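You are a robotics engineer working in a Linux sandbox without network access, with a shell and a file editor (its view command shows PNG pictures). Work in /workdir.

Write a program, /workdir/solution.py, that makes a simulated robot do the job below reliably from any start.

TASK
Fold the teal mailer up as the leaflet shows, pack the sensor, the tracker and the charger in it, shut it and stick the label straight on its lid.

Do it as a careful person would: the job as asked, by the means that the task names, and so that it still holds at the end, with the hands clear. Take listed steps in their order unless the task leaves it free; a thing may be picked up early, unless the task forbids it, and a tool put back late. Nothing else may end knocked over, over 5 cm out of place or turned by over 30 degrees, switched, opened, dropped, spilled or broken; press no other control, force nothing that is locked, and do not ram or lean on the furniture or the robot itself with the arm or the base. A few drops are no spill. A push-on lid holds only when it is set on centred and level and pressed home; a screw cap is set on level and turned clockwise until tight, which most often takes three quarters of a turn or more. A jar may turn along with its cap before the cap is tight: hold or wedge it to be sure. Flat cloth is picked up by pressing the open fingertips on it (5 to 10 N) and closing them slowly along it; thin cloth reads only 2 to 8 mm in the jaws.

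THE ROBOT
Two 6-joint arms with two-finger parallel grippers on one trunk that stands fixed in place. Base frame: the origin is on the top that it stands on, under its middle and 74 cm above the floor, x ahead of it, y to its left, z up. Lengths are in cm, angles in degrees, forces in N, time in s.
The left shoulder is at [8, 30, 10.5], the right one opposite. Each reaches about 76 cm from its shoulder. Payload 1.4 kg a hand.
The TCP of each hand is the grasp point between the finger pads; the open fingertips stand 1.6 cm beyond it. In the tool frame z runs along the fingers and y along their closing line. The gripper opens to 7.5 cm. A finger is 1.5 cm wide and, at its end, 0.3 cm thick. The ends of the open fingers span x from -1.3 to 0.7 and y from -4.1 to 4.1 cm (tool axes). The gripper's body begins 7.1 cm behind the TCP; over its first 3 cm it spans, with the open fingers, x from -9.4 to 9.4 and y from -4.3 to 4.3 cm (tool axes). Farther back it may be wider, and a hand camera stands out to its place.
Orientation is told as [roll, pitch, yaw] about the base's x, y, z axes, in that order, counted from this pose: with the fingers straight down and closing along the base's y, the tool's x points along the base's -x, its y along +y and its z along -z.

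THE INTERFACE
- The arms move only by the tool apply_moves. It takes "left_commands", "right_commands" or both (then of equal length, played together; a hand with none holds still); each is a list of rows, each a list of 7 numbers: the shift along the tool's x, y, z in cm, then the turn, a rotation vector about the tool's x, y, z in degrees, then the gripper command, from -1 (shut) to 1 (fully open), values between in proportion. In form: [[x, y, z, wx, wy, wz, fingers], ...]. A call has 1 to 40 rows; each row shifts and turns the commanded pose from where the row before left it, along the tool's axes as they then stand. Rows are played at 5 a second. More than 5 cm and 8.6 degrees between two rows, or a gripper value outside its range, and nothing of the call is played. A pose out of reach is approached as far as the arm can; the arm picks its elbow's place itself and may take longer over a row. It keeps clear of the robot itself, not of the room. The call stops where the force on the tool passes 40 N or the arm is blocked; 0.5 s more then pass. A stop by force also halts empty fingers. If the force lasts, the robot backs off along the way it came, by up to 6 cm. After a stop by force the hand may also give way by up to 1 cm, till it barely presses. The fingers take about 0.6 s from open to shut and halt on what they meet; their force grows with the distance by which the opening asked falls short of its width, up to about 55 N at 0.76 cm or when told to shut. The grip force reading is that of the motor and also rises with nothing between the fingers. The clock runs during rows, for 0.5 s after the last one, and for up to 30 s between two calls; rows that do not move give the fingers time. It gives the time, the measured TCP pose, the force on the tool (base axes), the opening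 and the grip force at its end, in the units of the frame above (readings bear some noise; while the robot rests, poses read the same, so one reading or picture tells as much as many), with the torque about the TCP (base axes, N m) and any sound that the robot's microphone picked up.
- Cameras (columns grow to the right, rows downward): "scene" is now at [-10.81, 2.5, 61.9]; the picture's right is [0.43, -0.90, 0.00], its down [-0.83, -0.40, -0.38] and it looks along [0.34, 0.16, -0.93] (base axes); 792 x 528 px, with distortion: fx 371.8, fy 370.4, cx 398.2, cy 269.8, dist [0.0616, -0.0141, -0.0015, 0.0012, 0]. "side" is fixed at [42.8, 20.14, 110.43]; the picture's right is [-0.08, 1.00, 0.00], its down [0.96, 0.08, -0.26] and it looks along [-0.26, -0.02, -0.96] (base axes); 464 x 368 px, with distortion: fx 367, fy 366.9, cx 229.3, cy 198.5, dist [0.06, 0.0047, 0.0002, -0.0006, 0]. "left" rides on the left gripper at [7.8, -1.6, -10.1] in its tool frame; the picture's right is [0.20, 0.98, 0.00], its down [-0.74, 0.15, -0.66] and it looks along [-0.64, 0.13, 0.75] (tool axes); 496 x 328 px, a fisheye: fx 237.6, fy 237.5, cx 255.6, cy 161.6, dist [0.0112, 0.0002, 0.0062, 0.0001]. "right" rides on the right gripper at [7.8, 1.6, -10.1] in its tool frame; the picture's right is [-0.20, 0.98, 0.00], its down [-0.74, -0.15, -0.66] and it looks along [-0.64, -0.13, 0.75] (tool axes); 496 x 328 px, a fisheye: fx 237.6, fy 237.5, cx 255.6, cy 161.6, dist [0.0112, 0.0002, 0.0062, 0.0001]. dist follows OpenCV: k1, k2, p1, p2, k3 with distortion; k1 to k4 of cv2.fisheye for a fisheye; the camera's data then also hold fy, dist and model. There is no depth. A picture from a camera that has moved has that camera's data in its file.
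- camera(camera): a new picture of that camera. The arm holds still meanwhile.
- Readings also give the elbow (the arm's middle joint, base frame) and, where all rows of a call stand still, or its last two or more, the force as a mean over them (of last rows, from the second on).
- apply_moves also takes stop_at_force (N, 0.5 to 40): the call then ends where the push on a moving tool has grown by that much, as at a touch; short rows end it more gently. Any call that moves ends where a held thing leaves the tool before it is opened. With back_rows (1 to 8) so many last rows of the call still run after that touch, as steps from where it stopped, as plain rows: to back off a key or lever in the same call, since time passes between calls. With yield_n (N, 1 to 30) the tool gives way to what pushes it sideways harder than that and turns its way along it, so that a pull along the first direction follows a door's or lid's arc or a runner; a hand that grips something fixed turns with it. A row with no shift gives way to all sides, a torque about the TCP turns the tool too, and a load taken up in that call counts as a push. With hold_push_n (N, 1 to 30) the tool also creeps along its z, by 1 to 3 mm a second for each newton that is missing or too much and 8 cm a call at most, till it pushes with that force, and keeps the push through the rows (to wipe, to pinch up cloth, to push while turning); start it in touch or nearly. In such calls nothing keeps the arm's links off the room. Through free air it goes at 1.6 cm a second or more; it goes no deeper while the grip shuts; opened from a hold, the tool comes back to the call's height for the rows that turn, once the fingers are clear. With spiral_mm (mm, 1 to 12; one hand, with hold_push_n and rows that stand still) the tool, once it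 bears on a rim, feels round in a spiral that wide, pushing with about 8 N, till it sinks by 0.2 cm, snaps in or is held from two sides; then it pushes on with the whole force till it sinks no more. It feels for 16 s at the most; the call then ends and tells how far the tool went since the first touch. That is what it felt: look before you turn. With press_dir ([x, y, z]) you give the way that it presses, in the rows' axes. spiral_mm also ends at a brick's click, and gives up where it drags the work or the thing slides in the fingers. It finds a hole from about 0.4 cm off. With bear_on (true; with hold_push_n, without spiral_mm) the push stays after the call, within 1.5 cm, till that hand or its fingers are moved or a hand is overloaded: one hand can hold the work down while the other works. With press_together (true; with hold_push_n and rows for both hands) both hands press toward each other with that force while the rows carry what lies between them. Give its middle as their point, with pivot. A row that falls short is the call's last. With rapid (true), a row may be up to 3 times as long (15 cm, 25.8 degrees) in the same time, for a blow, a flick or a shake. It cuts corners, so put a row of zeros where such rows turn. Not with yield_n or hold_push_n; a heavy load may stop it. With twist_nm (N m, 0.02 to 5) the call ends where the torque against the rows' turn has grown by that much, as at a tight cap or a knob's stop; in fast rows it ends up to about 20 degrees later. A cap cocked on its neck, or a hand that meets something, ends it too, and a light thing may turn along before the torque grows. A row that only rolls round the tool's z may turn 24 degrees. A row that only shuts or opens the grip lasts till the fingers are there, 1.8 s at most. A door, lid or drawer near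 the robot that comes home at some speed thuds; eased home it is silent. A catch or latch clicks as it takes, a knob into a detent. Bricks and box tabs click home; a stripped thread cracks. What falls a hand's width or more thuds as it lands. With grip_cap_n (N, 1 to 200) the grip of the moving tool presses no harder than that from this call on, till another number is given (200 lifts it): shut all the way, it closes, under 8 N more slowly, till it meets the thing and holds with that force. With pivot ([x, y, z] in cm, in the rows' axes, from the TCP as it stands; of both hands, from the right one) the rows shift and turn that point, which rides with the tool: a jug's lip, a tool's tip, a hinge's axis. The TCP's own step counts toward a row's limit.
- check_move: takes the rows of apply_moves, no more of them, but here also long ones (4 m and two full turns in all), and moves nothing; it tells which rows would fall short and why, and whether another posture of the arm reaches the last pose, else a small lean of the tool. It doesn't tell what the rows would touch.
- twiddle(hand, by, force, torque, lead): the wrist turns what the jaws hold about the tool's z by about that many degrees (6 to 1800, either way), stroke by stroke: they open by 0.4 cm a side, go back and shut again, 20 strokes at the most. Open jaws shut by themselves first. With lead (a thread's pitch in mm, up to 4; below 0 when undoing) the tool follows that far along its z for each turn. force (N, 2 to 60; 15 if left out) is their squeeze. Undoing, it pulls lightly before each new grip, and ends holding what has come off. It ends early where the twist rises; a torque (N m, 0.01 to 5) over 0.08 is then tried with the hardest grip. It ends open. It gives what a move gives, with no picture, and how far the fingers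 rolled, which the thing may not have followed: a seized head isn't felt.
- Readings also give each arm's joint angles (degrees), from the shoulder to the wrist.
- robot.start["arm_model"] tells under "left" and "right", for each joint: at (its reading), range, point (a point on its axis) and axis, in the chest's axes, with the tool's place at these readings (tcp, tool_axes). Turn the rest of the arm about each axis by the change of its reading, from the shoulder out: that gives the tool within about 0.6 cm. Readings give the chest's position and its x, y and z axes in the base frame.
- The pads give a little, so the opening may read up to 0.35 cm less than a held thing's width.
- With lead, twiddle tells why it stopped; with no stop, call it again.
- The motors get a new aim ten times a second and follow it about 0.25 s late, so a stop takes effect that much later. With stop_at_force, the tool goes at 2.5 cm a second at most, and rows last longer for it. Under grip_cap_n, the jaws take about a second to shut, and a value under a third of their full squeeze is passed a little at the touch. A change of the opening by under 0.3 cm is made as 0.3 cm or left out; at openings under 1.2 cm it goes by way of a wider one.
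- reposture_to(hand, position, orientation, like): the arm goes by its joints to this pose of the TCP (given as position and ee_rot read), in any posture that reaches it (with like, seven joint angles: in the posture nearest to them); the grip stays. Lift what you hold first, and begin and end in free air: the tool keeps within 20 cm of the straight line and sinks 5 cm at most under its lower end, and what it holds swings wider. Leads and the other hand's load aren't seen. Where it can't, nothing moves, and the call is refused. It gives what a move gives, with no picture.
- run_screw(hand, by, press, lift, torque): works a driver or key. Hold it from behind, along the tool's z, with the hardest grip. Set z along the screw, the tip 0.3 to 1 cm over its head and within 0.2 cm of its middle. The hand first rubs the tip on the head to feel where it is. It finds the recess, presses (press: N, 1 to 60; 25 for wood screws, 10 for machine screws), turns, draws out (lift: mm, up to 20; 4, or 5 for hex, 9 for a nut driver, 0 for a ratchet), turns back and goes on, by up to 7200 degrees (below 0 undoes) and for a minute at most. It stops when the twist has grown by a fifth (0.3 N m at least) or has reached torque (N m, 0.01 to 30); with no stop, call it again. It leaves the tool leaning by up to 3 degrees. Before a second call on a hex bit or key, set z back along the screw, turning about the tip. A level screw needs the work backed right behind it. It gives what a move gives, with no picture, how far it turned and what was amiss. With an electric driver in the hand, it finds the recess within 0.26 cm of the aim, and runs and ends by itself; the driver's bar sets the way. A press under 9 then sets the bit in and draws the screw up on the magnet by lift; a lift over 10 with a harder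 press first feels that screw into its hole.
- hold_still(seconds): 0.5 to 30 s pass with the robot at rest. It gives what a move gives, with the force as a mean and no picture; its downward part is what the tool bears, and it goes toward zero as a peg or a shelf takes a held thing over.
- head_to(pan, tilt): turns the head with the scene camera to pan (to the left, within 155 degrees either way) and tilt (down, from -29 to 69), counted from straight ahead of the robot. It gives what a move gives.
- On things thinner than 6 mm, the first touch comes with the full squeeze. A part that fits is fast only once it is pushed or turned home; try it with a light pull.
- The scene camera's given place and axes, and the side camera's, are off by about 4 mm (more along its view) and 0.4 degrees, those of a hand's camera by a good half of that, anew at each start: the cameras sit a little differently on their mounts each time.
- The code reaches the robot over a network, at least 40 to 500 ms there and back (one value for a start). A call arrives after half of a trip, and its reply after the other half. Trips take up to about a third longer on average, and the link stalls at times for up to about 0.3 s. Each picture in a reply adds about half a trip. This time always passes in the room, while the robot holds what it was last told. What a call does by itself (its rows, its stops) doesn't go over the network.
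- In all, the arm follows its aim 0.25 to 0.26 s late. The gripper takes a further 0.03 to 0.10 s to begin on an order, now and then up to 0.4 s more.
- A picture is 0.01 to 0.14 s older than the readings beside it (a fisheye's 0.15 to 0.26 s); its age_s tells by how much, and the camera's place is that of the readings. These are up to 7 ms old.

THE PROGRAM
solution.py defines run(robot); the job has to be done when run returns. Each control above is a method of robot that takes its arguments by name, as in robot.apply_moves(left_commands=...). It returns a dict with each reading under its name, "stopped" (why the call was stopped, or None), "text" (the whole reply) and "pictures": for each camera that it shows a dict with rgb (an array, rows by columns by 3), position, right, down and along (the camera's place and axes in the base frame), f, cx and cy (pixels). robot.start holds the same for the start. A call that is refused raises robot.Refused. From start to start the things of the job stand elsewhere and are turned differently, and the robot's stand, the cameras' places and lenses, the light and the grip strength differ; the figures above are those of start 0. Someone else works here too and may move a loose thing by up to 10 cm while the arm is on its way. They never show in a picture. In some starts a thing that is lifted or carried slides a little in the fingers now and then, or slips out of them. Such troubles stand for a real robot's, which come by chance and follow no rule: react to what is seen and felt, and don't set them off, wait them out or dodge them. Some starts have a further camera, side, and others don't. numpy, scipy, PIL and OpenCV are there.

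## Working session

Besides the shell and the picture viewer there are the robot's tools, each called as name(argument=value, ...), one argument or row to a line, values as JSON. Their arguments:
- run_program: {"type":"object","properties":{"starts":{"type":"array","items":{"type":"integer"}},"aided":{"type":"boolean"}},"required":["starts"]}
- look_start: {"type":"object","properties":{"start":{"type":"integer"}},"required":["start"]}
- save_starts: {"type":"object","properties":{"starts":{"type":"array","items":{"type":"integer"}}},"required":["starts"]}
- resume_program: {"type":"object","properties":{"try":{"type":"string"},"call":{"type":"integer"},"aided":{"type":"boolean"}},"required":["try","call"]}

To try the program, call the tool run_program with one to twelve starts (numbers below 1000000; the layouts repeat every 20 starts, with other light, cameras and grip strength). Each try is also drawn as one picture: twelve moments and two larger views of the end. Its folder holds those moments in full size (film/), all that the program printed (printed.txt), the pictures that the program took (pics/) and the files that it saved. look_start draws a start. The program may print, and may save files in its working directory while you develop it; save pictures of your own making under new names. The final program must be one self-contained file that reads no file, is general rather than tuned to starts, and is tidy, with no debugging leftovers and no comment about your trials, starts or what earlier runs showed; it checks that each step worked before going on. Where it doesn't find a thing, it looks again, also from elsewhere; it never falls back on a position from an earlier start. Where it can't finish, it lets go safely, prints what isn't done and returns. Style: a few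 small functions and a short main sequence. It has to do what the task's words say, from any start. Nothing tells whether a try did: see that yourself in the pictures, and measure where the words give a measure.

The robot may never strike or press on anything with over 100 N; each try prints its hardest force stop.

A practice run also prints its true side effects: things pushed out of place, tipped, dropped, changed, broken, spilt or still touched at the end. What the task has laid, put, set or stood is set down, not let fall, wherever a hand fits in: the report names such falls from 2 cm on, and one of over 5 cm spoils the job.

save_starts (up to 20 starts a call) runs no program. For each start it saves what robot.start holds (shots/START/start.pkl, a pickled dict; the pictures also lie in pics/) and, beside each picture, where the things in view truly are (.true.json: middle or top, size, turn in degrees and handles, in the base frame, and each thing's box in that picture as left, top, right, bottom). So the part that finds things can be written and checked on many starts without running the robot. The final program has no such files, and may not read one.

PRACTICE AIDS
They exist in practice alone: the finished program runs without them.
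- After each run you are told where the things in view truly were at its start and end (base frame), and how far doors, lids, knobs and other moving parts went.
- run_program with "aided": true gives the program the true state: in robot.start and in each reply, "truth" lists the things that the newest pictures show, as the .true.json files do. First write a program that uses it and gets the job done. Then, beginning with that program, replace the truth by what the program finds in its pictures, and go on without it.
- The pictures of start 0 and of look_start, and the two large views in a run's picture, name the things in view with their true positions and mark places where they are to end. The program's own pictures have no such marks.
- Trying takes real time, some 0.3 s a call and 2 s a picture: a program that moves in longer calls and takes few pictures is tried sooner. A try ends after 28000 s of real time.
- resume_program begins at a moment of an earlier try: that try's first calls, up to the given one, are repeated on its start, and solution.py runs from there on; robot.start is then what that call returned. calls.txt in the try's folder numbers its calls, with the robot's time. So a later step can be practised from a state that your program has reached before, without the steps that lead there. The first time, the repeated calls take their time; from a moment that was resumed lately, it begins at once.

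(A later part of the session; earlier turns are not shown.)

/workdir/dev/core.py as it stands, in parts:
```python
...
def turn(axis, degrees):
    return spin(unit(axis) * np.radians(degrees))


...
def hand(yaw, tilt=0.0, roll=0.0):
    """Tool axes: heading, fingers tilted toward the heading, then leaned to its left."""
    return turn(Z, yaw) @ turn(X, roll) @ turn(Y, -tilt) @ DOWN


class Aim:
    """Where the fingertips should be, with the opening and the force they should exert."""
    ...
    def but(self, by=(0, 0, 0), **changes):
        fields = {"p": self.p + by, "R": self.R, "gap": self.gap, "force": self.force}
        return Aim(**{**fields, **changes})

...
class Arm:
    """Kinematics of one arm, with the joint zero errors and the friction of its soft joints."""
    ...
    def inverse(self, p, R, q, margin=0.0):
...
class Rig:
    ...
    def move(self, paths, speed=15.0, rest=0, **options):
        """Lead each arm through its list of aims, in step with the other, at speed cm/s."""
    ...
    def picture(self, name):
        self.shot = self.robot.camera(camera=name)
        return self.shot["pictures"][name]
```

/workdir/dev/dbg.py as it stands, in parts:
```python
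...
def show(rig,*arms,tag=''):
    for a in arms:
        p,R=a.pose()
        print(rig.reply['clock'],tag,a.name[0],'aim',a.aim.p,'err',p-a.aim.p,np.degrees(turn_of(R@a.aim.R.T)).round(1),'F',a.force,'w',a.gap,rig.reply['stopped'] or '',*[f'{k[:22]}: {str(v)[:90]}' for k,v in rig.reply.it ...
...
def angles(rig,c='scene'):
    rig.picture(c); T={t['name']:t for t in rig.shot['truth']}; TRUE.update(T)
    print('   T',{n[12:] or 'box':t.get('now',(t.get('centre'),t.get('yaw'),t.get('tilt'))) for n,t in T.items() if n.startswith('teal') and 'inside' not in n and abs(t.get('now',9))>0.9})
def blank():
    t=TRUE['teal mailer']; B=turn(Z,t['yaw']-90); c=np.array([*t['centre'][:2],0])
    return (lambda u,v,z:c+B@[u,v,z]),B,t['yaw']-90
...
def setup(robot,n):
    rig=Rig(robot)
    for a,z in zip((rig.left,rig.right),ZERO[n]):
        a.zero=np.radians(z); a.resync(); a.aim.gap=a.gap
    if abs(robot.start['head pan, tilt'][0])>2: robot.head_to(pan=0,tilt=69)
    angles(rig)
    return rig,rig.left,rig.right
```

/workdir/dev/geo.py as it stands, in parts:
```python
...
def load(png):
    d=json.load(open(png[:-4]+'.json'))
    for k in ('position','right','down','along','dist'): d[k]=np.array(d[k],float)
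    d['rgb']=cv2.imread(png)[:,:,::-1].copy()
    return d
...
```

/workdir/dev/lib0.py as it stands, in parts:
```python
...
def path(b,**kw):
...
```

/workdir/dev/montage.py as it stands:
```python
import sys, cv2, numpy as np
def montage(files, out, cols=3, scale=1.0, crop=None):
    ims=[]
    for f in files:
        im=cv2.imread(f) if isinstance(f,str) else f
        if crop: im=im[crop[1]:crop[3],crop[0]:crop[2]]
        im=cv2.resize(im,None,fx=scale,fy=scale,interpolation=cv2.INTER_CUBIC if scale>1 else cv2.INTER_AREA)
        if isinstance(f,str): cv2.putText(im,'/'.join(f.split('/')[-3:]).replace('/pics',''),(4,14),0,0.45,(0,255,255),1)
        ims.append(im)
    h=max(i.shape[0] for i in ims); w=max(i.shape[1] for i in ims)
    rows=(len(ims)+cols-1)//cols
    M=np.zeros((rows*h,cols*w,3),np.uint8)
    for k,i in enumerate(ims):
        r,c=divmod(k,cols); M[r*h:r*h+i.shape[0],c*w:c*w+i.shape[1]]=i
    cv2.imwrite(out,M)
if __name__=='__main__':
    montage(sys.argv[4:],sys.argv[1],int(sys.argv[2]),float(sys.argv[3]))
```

View /workdir/runs/013_start11/film.png

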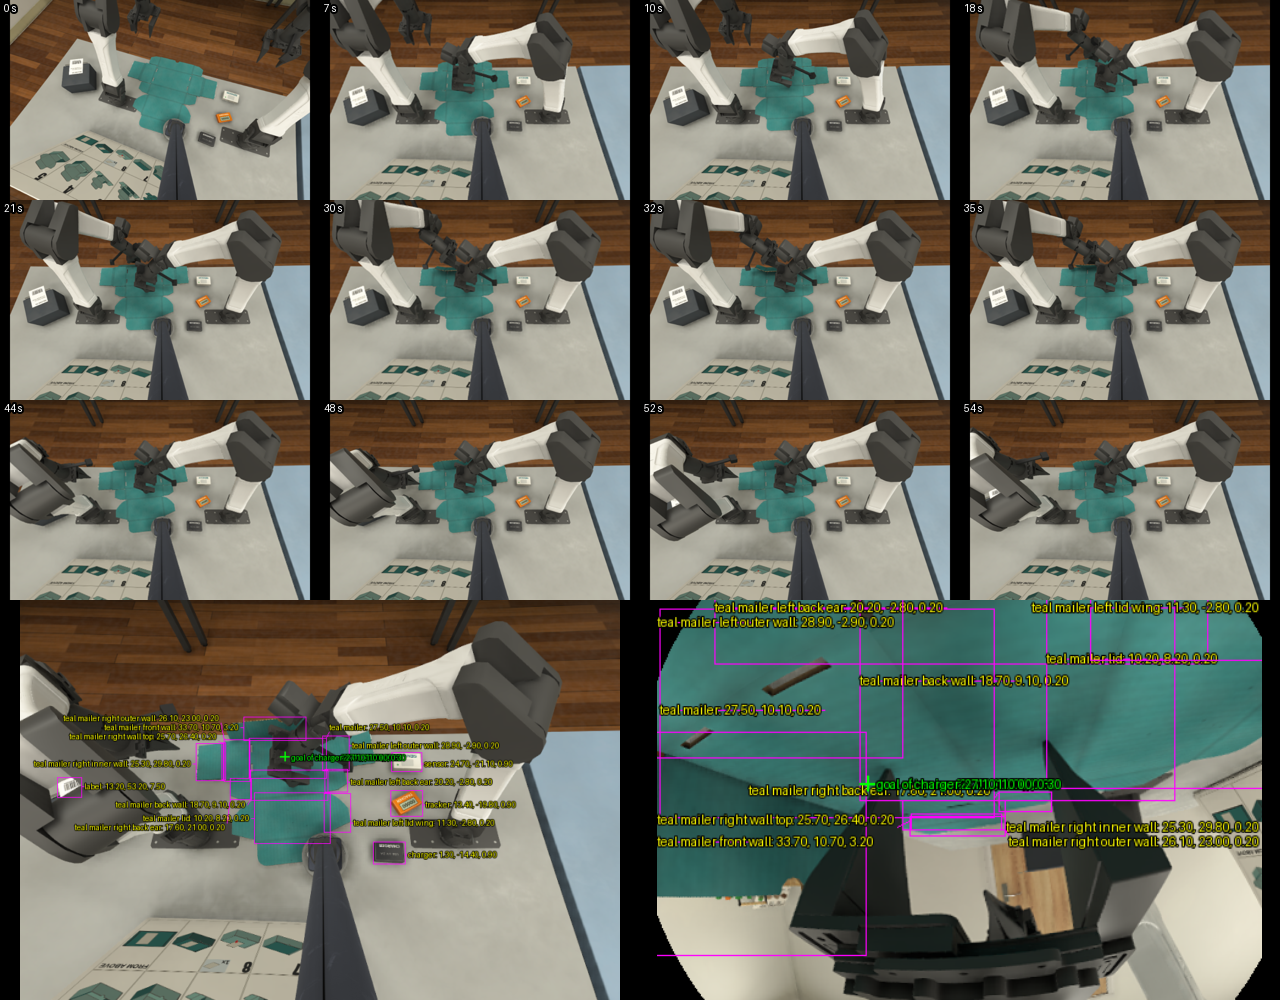

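```bash
cd /workdir
cat > dev/off.py <<'E'
import pickle,sys
sys.path.insert(0,'/workdir/dev')
from core import *
np.set_printoptions(precision=2,suppress=True,linewidth=200)
ST=pickle.load(open('/workdir/shots/11/start.pkl','rb'))
L,R=Arm(ST,'left'),Arm(ST,'right')
def ik(arm,p,Rm):
    p=np.asarray(p,float); best=None
    base=arm.points[0]; hd=np.arctan2(*(p-base)[1::-1])
    for j6 in (0,-1.2,1.2):
        q=arm.home.copy(); q[0]=np.clip(hd,*arm.limits[0]); q[5]=j6
        q,e=arm.inverse(p,Rm,q,margin=2)
        if best is None or e<best[1]-1e-3: best=(q,e)
    return np.degrees(best[0]).round(0),round(best[1],2)
E
python3 - <<'E'
import sys; sys.path.insert(0,'/workdir/dev')
from off import *
print(np.degrees(L.limits).T, L.points, L.tip)
for t,r in((20,-40),(45,-25),(30,-30),(45,-40),(10,-20),(20,-20)):
    for arm,y,s in((L,-90,1),(R,90,-1)):
        print(t,r,arm.name,ik(arm,(30,13,4),hand(y,t,s*r)))
E
```

```text
[[-148.  -88.    2.  -88.    2. -118.]
 [ 173.  118.  175.   88.  178.  118.]] [[ 6.   30.    6.41]
 [ 8.   29.98 10.5 ]
 [19.16 29.87 34.43]
 [44.35 29.63 35.68]
 [48.15 29.6  28.2 ]
 [44.13 29.59 24.75]] [39.58 29.35 10.15]
20 -40 left (array([ 22.,  34.,  86.,  86.,  57., -67.]), np.float64(1.14))
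20 -40 right (array([ 48.,  66.,  26.,  86.,  46., -31.]), np.float64(2.61))
45 -25 left (array([ 13.,  17., 110.,  64.,  41., -72.]), np.float64(0.0))
45 -25 right (array([ 47.,  36.,  83.,  35.,  46., -22.]), np.float64(0.0))
30 -30 left (array([ 19.,  25.,  97.,  76.,  52., -69.]), np.float64(0.0))
30 -30 right (array([ 49.,  56.,  44.,  73.,  49., -30.]), np.float64(0.0))
45 -40 left (array([ 12.,  31.,  97.,  81.,  38., -75.]), np.float64(0.0))
45 -40 right (array([ 44.,  46.,  71.,  46.,  34., -20.]), np.float64(0.0))
10 -20 left (array([ 31.,  23.,  94.,  75.,  71., -60.]), np.float64(0.0))
10 -20 right (array([ 55.,  63.,  25.,  86.,  68., -31.]), np.float64(2.25))
20 -20 left (array([ 26.,  19., 100.,  70.,  63., -63.]), np.float64(0.0))
20 -20 right (array([ 53.,  64.,  25.,  86.,  62., -32.]), np.float64(0.06))
```

```bash
cd /workdir; python3 dev/montage.py view/m1.png 2 1.5 runs/013_start11/pics/045_left.png runs/013_start11/pics/046_side.png
```

```text
(no output)
```

View /workdir/view/m1.png

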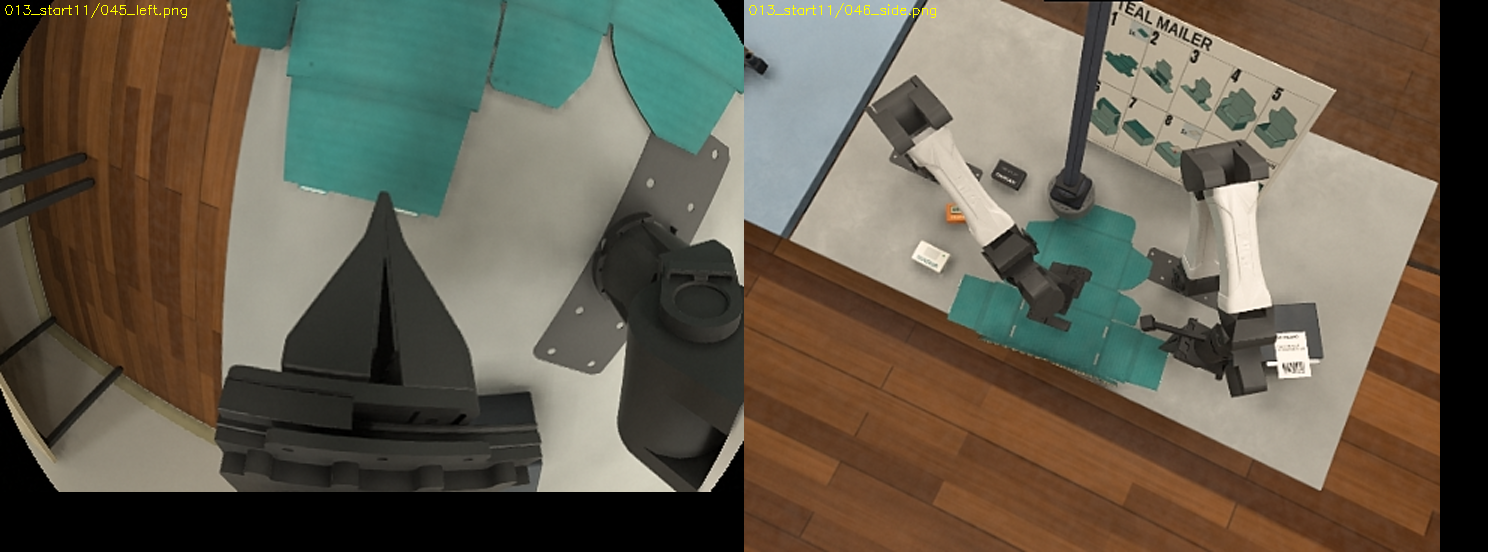

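```bash
cd /workdir; cat > dev/exp.py <<'E'
def run(robot):
    n=11 if [t for t in robot.start['truth'] if t['name']=='teal mailer'][0]['centre'][0]>25 else 14
    rig,L,R=setup(robot,n); W,B,yaw=blank()
    def press(arm,p,Rm,gap=7.5,f=15):
        a=Aim(p,Rm,gap)
        rig.move({arm:[arm.aim.but(force=0*Z),arm.aim.but(by=3*Z,force=0*Z),a.but(by=3*Z)]}); rig.move({arm:[a,a.but(force=-f*Z)]},speed=6)
    press(R,W(-4,-2,0.3),hand(yaw+90,15),f=4)
    rig.move({R:R.aim.but(by=(3 if n==11 else 5,0,0),force=(2,0,-4))},speed=3); show(rig,R); angles(rig)
    W,B,yaw=blank()
    press(R,W(-6,-1,0.3),hand(yaw+90,35),f=20)
    Hl=hand(yaw-90,45,-25); H2=hand(yaw-90,32,-32)
    def arc(a,r,f=0,fr=0,H=Hl,off=0.55):
        a=np.radians(a); rad=B@[np.cos(a),0,np.sin(a)]; tan=B@[-np.sin(a),0,np.cos(a)]
        return Aim(W(5.65,3,0.3)+r*rad-off*tan,H,force=f*tan-fr*rad)
    rig.move({L:[arc(0,8.5,off=-4),arc(-10,8)]})
    rig.move({L:[arc(-10,6.4),arc(0,6.4,1,3),arc(10,6.4,3,3),arc(20,6.2,4,2),arc(30,5.8,4,1),arc(45,5.3,4),arc(60,5.2,4),arc(75,5.2,5),arc(90,5.2,5),arc(105,5.2,6,off=.4),arc(120,5.2,6,off=.4)]},speed=6,rest=1); show(rig,L); angles(rig)
    back=lambda:rig.move({L:[arc(a,5.2,f) for a,f in((105,3),(90,2),(70,0),(50,0))]},speed=10)
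    go=lambda:rig.move({L:[arc(70,5.2,2),arc(90,5.2,4),arc(105,5.2,5,off=.4),arc(120,5.2,6,off=.4)]},speed=8,rest=1)
    if n==11:
        back(); angles(rig)
        go(); angles(rig); robot.hold_still(seconds=12); angles(rig); back(); angles(rig)
        for _ in range(3): go(); back()
        angles(rig)
        rig.move({L:[L.aim.but(by=(2,0,8))],R:[R.aim.but(force=0*Z),R.aim.but(by=(0,-5,10),force=0*Z)]})
        angles(rig); W,B,yaw=blank()
        press(L,W(0,0,0.3),hand(yaw-90,20),f=15)
        H=hand(yaw,10,22)
        def side(a,r,f=0,fr=0):
            a=np.radians(a); rad=B@[0,-np.cos(a),np.sin(a)]; tan=B@[0,np.sin(a),np.cos(a)]
            return Aim(W(0,-9.82,0)+r*rad+3.75*H[:,1]+0.12*Z,H,7.5,force=f*tan-fr*rad)
        rig.move({R:[side(0,14.5).but(by=10*Z),side(0,14.5).but(by=2*Z)]})
        rig.move({R:[side(0,14.5),side(0,14.5,-4)]},speed=5); show(rig,R)
        rig.move({R:[side(0,13.2,-4,1),side(0,13.2,-4,5)]},speed=2,rest=1); show(rig,R); angles(rig); rig.picture('right')
        for a in (4,12,25,40):
            rig.move({R:[side(a,13.2,a/20,4)]},speed=4,rest=1); show(rig,R); angles(rig)
        rig.picture('right'); rig.picture('side')
        rig.move({R:[side(40,16)]},speed=6,rest=1); angles(rig)
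    else:
        for a,f in ((130,8),(138,13),(146,17),(155,20),(165,22),(172,24)):
            rig.move({L:[arc(a,5.3,f,-f/6,H=H2,off=.3)]},speed=4,rest=1); show(rig,L); angles(rig)
        rig.picture('side'); rig.picture('right')
        rig.move({L:[arc(a,5.3,f) for a,f in((160,8),(140,4),(120,2),(105,1),(90,0),(70,0))]},speed=8); angles(rig)
        rig.move({L:[L.aim.but(by=(2,0,8))],R:[R.aim.but(force=0*Z),R.aim.but(by=(0,-15,10),force=0*Z)]})
        angles(rig); W,B,yaw=blank()
        g=Aim(W(5.9,0,3.2),hand(yaw-90,0),4)
        rig.move({L:[g.but(by=6*Z),g,g.but(gap=0)]},rest=4); show(rig,L); angles(rig)
        g=L.aim
        rig.move({L:[g.but(by=3*Z)]},speed=5,rest=1); show(rig,L); angles(rig); rig.picture('side')
        rig.move({L:[g.but(by=(2,-2,0.2),R=turn(Z,-yaw)@g.R)]},speed=5,rest=1); show(rig,L); angles(rig)
E
cat dev/core.py dev/dbg.py dev/exp.py > solution.py
```

```text
(no output)
```

run_program(
  starts=[11,14],
  aided=true,
)

```text
start 11: the program ran to its end; ended at 71 s after 47 calls; force stops 0; side effects: kit mailer is still touched; picture: runs/014_start11/film.png
truly, at the start (base frame, cm): teal mailer middle [25.8, 9.1, 0.2], turned 92.0 degrees; sensor middle [24.7, -21.1, 0.9], turned 88.0 degrees; teal mailer inside top [25.4, 9.1, 0.3], turned 92.0 degrees; tracker middle [13.4, -19.8, 0.9], turned 118.0 degrees; charger middle [1.3, -14.4, 0.9], turned 87.0 degrees; label middle [13.2, 53.2, 7.5], turned 119.0 degrees; teal mailer right front ear middle [34.1, 21.3, 0.2], turned to -0.0 degrees (shut 90.0, open 0.0); teal mailer right inner wall middle [25.3, 29.0, 0.2], turned to 0.0 degrees (shut 90.0, open 0.0); teal mailer right wall top middle [25.4, 25.6, 0.2], turned to 0.0 degrees (shut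 90.0, open 0.0); teal mailer right outer wall middle [25.5, 22.1, 0.2], turned to -0.0 degrees (shut 90.0, open 0.0); teal mailer front wall middle [34.6, 9.3, 0.2], turned to -0.0 degrees (shut 90.0, open 0.0); teal mailer left inner wall middle [26.4, -10.8, 0.2], turned to 0.0 degrees (shut 90.0, open 0.0); teal mailer right back ear middle [16.8, 20.8, 0.2], turned to 0.0 degrees (shut 90.0, open 0.0); teal mailer left wall top middle [26.3, -7.4, 0.2], turned to 0.0 degrees (shut 90.0, open 0.0); teal mailer left front ear middle [34.8, -2.6, 0.2], turned to -0.0 degrees (shut 90.0, open 0.0); teal mailer left outer wall middle [26.2, -3.9, 0.2], turned to -0.0 degrees (shut 90.0, open 0.0)
truly, at the end (base frame, cm): teal mailer middle [27.5, 9.4, 0.2], turned 92.0 degrees; sensor middle [24.7, -21.1, 0.9], turned 88.0 degrees; teal mailer inside top [27.1, 9.4, 0.3], turned 92.0 degrees; tracker middle [13.4, -19.8, 0.9], turned 118.0 degrees; charger middle [1.3, -14.4, 0.9], turned 87.0 degrees; label middle [13.2, 53.2, 7.5], turned 119.0 degrees; teal mailer front wall middle [33.6, 9.7, 3.2], turned to 81.5 degrees (shut 90.0, open 0.0); teal mailer back wall middle [18.7, 9.1, 0.2], turned to 0.0 degrees (shut 90.0, open 0.0); teal mailer right outer wall middle [26.9, 22.4, 0.2], turned to 0.0 degrees (shut 90.0, open 0.0); teal mailer left inner wall middle [28.4, -10.5, 0.3], turned to 0.5 degrees (shut 90.0, open 0.0); teal mailer right front ear middle [33.1, 21.7, 3.1], turned to -1.0 degrees (shut 90.0, open 0.0); teal mailer left wall top middle [28.2, -7.0, 0.2], turned to 0.7 degrees (shut 90.0, open 0.0); teal mailer right back ear middle [18.3, 21.1, 0.2], turned to 0.0 degrees (shut 90.0, open 0.0); teal mailer left outer wall middle [28.1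, -3.5, 0.2], turned to 0.6 degrees (shut 90.0, open 0.0); teal mailer left front ear middle [34.1, -2.3, 3.1], turned to -1.0 degrees (shut 90.0, open 0.0); teal mailer left back ear middle [19.4, -2.9, 0.2], turned to 0.1 degrees (shut 90.0, open 0.0)
truly, parts that move: teal mailer right front ear turns from 90 (shut) to 0 (open) degrees: -0 at the start, -4.8 to -0 on the way, -1 at the end; teal mailer right inner wall turns from 90 (shut) to 0 (open) degrees: 0 at the start, 0 to 0 on the way, 0 at the end; teal mailer right wall top turns from 90 (shut) to 0 (open) degrees: 0 at the start, 0 to 0 on the way, 0 at the end; teal mailer right outer wall turns from 90 (shut) to 0 (open) degrees: -0 at the start, -0 to -0 on the way, 0 at the end; teal mailer front wall turns from 90 (shut) to 0 (open) degrees: -0 at the start, -0.1 to 137.2 on the way, 81.5 at the end; teal mailer left inner wall turns from 90 (shut) to 0 (open) degrees: 0 at the start, 0 to 0.5 on the way, 0.5 at the end; teal mailer right back ear turns from 90 (shut) to 0 (open) degrees: 0 at the start, 0 to 0 on the way, 0 at the end; teal mailer left wall top turns from 90 (shut) to 0 (open) degrees: 0 at the start, 0 to 0.7 on the way, 0.7 at the end
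   T {'box': ([25.8, 9.1, 0.2], 92.0, 0)}
8.4  r aim [24.87  6.96  0.3 ] err [-0.05 -0.06  0.28] [-0.3  0.1 -0.2] F [-5.8 -4.8  3. ] w 7.49 
   T {'box': ([27.5, 9.3, 0.2], 92.0, 0)}
20.0  l aim [30.79 12.42  5.  ] err [-1.05  0.11  0.03] [0.4 2.8 0.2] F [9.3 1.5 3.2] w 0.0 
   T {'box': ([27.5, 9.4, 0.2], 92.0, 0), 'front wall': 135.9, 'right front ear': -2.3, 'left front ear': -2.3}
   T {'box': ([27.5, 9.4, 0.2], 92.0, 0), 'front wall': 70.0, 'right front ear': -1.2}
   T {'box': ([27.5, 9.4, 0.2], 92.0, 0), 'front wall': 136.6, 'right front ear': -3.5, 'left front ear': -3.5}
   T {'box': ([27.5, 9.4, 0.2], 92.0, 0), 'front wall': 137.2, 'right front ear': -4.8, 'left front ear': -4.8}
   T {'box': ([27.5, 9.4, 0.2], 92.0, 0), 'front wall': 81.5}
   T {'box': ([27.5, 9.4, 0.2], 92.0, 0), 'front wall': 81.5, 'right front ear': -1.0}
   T {'box': ([27.5, 9.4, 0.2], 92.0, 0), 'front wall': 81.5, 'right front ear': -1.0, 'left front ear': -1.0}
60.4  r aim [ 28.23 -11.43   1.52] err [-0.43 -0.49 -0.16] [-1.2  1.3 -0.5] F [ 0.8 -0.5 10.1] w 7.49 
62.2  r aim [ 28.18 -10.13   1.52] err [-0.42 -0.92 -0.15] [-2.5  1.  -0.4] F [-4.2 -6.1  1.4] w 7.51 
   T {'box': ([27.5, 9.4, 0.2], 92.0, 0), 'front wall': 81.5, 'left front ear': -1.0, 'right front ear': -1.0}
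63.7  r aim [ 28.18 -10.1    2.45] err [0.17 0.91 0.42] [ 1.9 -0.5  0.2] F [-0.5 -1.7 -2.6] w 7.51 
   T {'box': ([27.5, 9.4, 0.2], 92.0, 0), 'front wall': 81.5, 'left front ear': -1.0, 'right front ear': -1.0}
65.3  r aim [28.17 -9.84  4.27] err [0.43 1.22 0.49] [ 2.7 -1.1  0.2] F [-0.1 -2.  -4. ] w 7.51 
   T {'box': ([27.5, 9.4, 0.2], 92.0, 0), 'front wall': 81.5, 'left front ear': -1.0, 'right front ear': -1.0}
67.3  r aim [28.14 -8.9   7.1 ] err [0.21 1.42 0.62] [ 3.4 -0.8  0.5] F [-0.5 -2.2 -3.8] w 7.51 
   T {'box': ([27.5, 9.4, 0.2], 92.0, 0), 'front wall': 81.5, 'left front ear': -1.0, 'right front ear': -1.0}
69.3  r aim [28.07 -7.04 10.01] err [0.09 1.62 0.5 ] [ 3.8 -0.4  1.1] F [-4.3 -4.1 -3.2] w 7.51 
   T {'box': ([27.5, 9.4, 0.2], 92.0, 0), 'front wall': 81.5, 'left front ear': -1.0, 'right front ear': -1.0}
   T {'box': ([27.5, 9.4, 0.2], 92.0, 0), 'front wall': 81.5, 'right front ear': -1.0, 'left front ear': -1.0}

start 14: the program ran to its end; ended at 43 s after 36 calls; force stops 0; side effects: kit mailer front is still touched; picture: runs/014_start14/film.png
truly, at the start (base frame, cm): teal mailer middle [23.5, 13.0, 0.2], turned 101.0 degrees; sensor middle [26.9, -18.1, 0.9], turned 127.0 degrees; teal mailer inside top [23.1, 12.9, 0.3], turned 101.0 degrees; tracker middle [17.2, -13.2, 0.9], turned 103.0 degrees; charger middle [7.6, -14.6, 0.9], turned 119.0 degrees; label middle [3.7, 45.2, 7.5], turned 58.0 degrees; teal mailer right front ear middle [29.7, 26.4, 0.2], turned to -0.0 degrees (shut 90.0, open 0.0); teal mailer front wall middle [32.1, 14.7, 0.2], turned to 0.0 degrees (shut 90.0, open 0.0); teal mailer right outer wall middle [21.0, 25.8, 0.2], turned to -0.0 degrees (shut 90.0, open 0.0); teal mailer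 right wall top middle [20.3, 29.2, 0.2], turned to 0.0 degrees (shut 90.0, open 0.0); teal mailer right inner wall middle [19.7, 32.6, 0.2], turned to 0.0 degrees (shut 90.0, open 0.0); teal mailer left inner wall middle [27.2, -6.5, 0.2], turned to 0.0 degrees (shut 90.0, open 0.0); teal mailer left front ear middle [34.2, 2.9, 0.2], turned to -0.0 degrees (shut 90.0, open 0.0); teal mailer right back ear middle [12.7, 23.1, 0.2], turned to 0.0 degrees (shut 90.0, open 0.0); teal mailer left wall top middle [26.6, -3.2, 0.2], turned to 0.0 degrees (shut 90.0, open 0.0); teal mailer back wall middle [14.8, 11.3, 0.2], turned to -0.0 degrees (shut 90.0, open 0.0)
truly, at the end (base frame, cm): teal mailer middle [28.8, 12.8, 0.3], turned 91.0 degrees; sensor middle [26.9, -18.1, 0.9], turned 127.0 degrees; teal mailer inside top [28.4, 12.8, 0.4], turned 91.0 degrees; tracker middle [17.2, -13.2, 0.9], turned 103.0 degrees; charger middle [7.6, -14.6, 0.9], turned 119.0 degrees; label middle [3.7, 45.2, 7.5], turned 58.0 degrees; teal mailer front wall middle [34.5, 12.9, 3.5], turned to 89.1 degrees (shut 90.0, open 0.0); teal mailer right front ear middle [36.0, 24.2, 3.5], turned to -41.9 degrees (shut 90.0, open 0.0); teal mailer left front ear middle [36.3, 1.5, 3.5], turned to -41.9 degrees (shut 90.0, open 0.0); teal mailer left back ear middle [20.3, 0.7, 0.2], turned to 0.0 degrees (shut 90.0, open 0.0); teal mailer left wall top middle [29.0, -3.7, 0.3], turned to -0.0 degrees (shut 90.0, open 0.0); teal mailer left inner wall middle [29.1, -7.1, 0.3], turned to -0.0 degrees (shut 90.0, open 0.0); teal mailer left outer wall middle [29.0, -0.2, 0.3], turned to 0.0 degrees (shut 90.0, open 0.0); teal mailer right outer wall middle [28.7, 25.8, 0.3], turned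 to 0.0 degrees (shut 90.0, open 0.0); teal mailer back wall middle [20.0, 12.7, 0.2], turned to 1.3 degrees (shut 90.0, open 0.0); teal mailer left lid wing middle [11.5, 1.6, 0.2], turned to 0.2 degrees (shut 90.0, open 0.0)
truly, parts that move: teal mailer right front ear turns from 90 (shut) to 0 (open) degrees: -0 at the start, -78.8 to -0 on the way, -41.9 at the end; teal mailer front wall turns from 90 (shut) to 0 (open) degrees: 0 at the start, 0 to 162.2 on the way, 89.1 at the end; teal mailer right outer wall turns from 90 (shut) to 0 (open) degrees: -0 at the start, -0 to -0 on the way, 0 at the end; teal mailer right wall top turns from 90 (shut) to 0 (open) degrees: 0 at the start, 0 to 0 on the way, 0 at the end; teal mailer right inner wall turns from 90 (shut) to 0 (open) degrees: 0 at the start, 0 to 0 on the way, 0 at the end; teal mailer left inner wall turns from 90 (shut) to 0 (open) degrees: 0 at the start, 0 to 0 on the way, -0 at the end; teal mailer left front ear turns from 90 (shut) to 0 (open) degrees: -0 at the start, -78.8 to -0 on the way, -41.9 at the end; teal mailer right back ear turns from 90 (shut) to 0 (open) degrees: 0 at the start, 0 to 0 on the way, 0 at the end
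   T {'box': ([23.5, 13.0, 0.2], 101.0, 0)}
9.5  r aim [24.96 10.27  0.3 ] err [-0.05  0.27  0.39] [ 0.7 -0.1  0.1] F [-4.9 -6.2  3.6] w 7.49 
   T {'box': ([26.8, 13.5, 0.2], 102.0, 0)}
20.9  l aim [29.5  17.14  5.  ] err [-1.54 -0.02 -0.38] [ 0.1  4.  -0.1] F [6.4 2.9 2.6] w 0.0 
   T {'box': ([26.9, 13.6, 0.2], 102.0, 0), 'front wall': 134.2}
22.4  l aim [28.6  16.95  4.55] err [-1.18 -0.08  0.05] [ 0.6  3.3 -0. ] F [-1.1  1.1  1.7] w 0.0 
   T {'box': ([26.9, 13.6, 0.2], 102.0, 0), 'front wall': 136.1, 'right front ear': -2.8, 'left front ear': -2.8}
23.7  l aim [28.05 16.83  4.07] err [-1.29 -0.05 -0.01] [ 0.5  2.6 -0. ] F [10.7  2.7  5. ] w 0.0 
   T {'box': ([26.9, 13.6, 0.2], 102.0, 0), 'front wall': 143.2, 'right front ear': -17.1, 'left front ear': -17.1}
24.8  l aim [27.57 16.73  3.51] err [-1.39  0.04 -0.05] [ 0.6  3.  -0.2] F [13.   2.5 10.6] w 0.0 
   T {'box': ([26.9, 13.6, 0.2], 102.0, 0), 'front wall': 148.8, 'right front ear': -32.2, 'left front ear': -32.2}
26.2  l aim [27.13 16.64  2.81] err [-1.43  0.04 -0.47] [ 0.8  2.7 -0.6] F [11.   1.9 10.1] w 0.0 
   T {'box': ([26.9, 13.6, 0.2], 102.0, 0), 'front wall': 160.3, 'right front ear': -74.5, 'left front ear': -74.5}
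27.5  l aim [26.77 16.56  1.96] err [-1.18  0.13  0.05] [ 1.1  2.6 -0.3] F [11.4  4.4 21.3] w 0.0 
   T {'box': ([26.9, 13.6, 0.2], 102.0, 0), 'front wall': 161.8, 'right front ear': -78.8, 'left front ear': -78.8}
28.7  l aim [26.61 16.53  1.33] err [-0.86  0.14  0.47] [1.4 2.5 0.3] F [11.   6.1 31.6] w 0.0 
   T {'box': ([26.9, 13.6, 0.2], 102.0, 0), 'front wall': 162.2, 'right front ear': -78.8, 'left front ear': -78.8}
   T {'box': ([26.9, 13.6, 0.2], 102.0, 0), 'front wall': 93.6, 'right front ear': -41.9}
   T {'box': ([26.9, 13.5, 0.2], 102.0, 0), 'front wall': 93.5, 'right front ear': -41.9, 'left front ear': -41.9}
39.2  l aim [32.67 14.73  3.2 ] err [-0.24  0.07 -0.09] [0.7 0.2 0.1] F [0.3 0.1 4.5] w 0.23 
   T {'box': ([27.0, 13.5, 0.2], 102.0, 0), 'front wall': 90.6, 'right front ear': -41.9, 'left front ear': -41.9}
40.8  l aim [32.67 14.73  6.2 ] err [ 0.02 -0.04 -0.28] [ 0.5 -0.   0.1] F [ 0.5  0.3 -3.9] w 0.23 
   T {'box': ([27.3, 13.3, 2.4], 102.0, 5), 'front wall': 86.1, 'right front ear': -41.9, 'left front ear': -41.9}
42.7  l aim [34.67 12.73  3.4 ] err [-0.23  0.2   0.  ] [ 0.5 -0.   0.3] F [-5.2  3.3 -1.3] w 0.23 
   T {'box': ([28.8, 12.8, 0.3], 91.0, 1), 'front wall': 89.1, 'right front ear': -41.9, 'left front ear': -41.9, 'back wall': 1.3}
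```

```bash
cd /workdir
MUJOCO_GL=osmesa python3 -c "
import mujoco
m=mujoco.MjModel.from_xml_string('<mujoco><worldbody><geom size=\"1\"/></worldbody></mujoco>');r=mujoco.Renderer(m);print('ok')" 2>&1 | tail -1
MUJOCO_GL=egl python3 -c "
import mujoco
m=mujoco.MjModel.from_xml_string('<mujoco><worldbody><geom size=\"1\"/></worldbody></mujoco>');r=mujoco.Renderer(m);print('ok')" 2>&1 | tail -1
python3 - <<'E'
import pickle
s=pickle.load(open('/workdir/shots/11/start.pkl','rb'))
print([k for k in s]); print(s['arm_model']['left'])
E
python3 dev/montage.py view/m1.png 2 1.0 runs/014_start14/film/07* runs/014_start14/film/11* runs/014_start14/pics/*side.png
```

```text
AttributeError: 'NoneType' object has no attribute 'glGetError'
AttributeError: 'NoneType' object has no attribute 'eglQueryString'
['stopped', 'text', 'clock', 'left_position', 'left_ee_rot', 'left_ft_force', 'left_torque', 'left_gripper_width', 'left_gripper_force', 'left_joint angles', 'left_elbow', 'right_position', 'right_ee_rot', 'right_ft_force', 'right_torque', 'right_gripper_width', 'right_gripper_force', 'right_joint angles', 'right_elbow', 'chest position', 'chest axes', 'head pan, tilt', 'pictures', 'arm_model']
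{'at': [0.55, 25.02, 0.0, 75.9, 80.27, 89.16, 0.85], 'range': [[-148.0, 173.0], [-88.0, 118.0], [0.0, 0.0], [2.0, 175.0], [-88.0, 88.0], [2.0, 178.0], [-118.0, 118.0]], 'point': [[6.0, 30.0, -4.09], [8.0, 29.98, 0.0], [8.0, 29.98, 0.0], [19.16, 29.87, 23.93], [44.35, 29.63, 25.18], [48.15, 29.6, 17.7], [44.13, 29.59, 14.25]], 'axis': [[0.0, 0.0, -1.0], [0.0095, 1.0, 0.0], [0.0, 0.0, 0.0], [0.0095, 1.0, 0.0], [0.0095, 1.0, 0.0], [0.9997, -0.0095, -0.0207], [0.0208, 0.0145, 0.9997]], 'slides': [False, False, False, False, False, False, False], 'tcp': [39.46, 29.37, 1.25], 'tool_axes': [[-0.9998, -0.0053, 0.0209], [-0.0056, 0.9999, -0.0143], [-0.0208, -0.0145, -0.9997]]}
```

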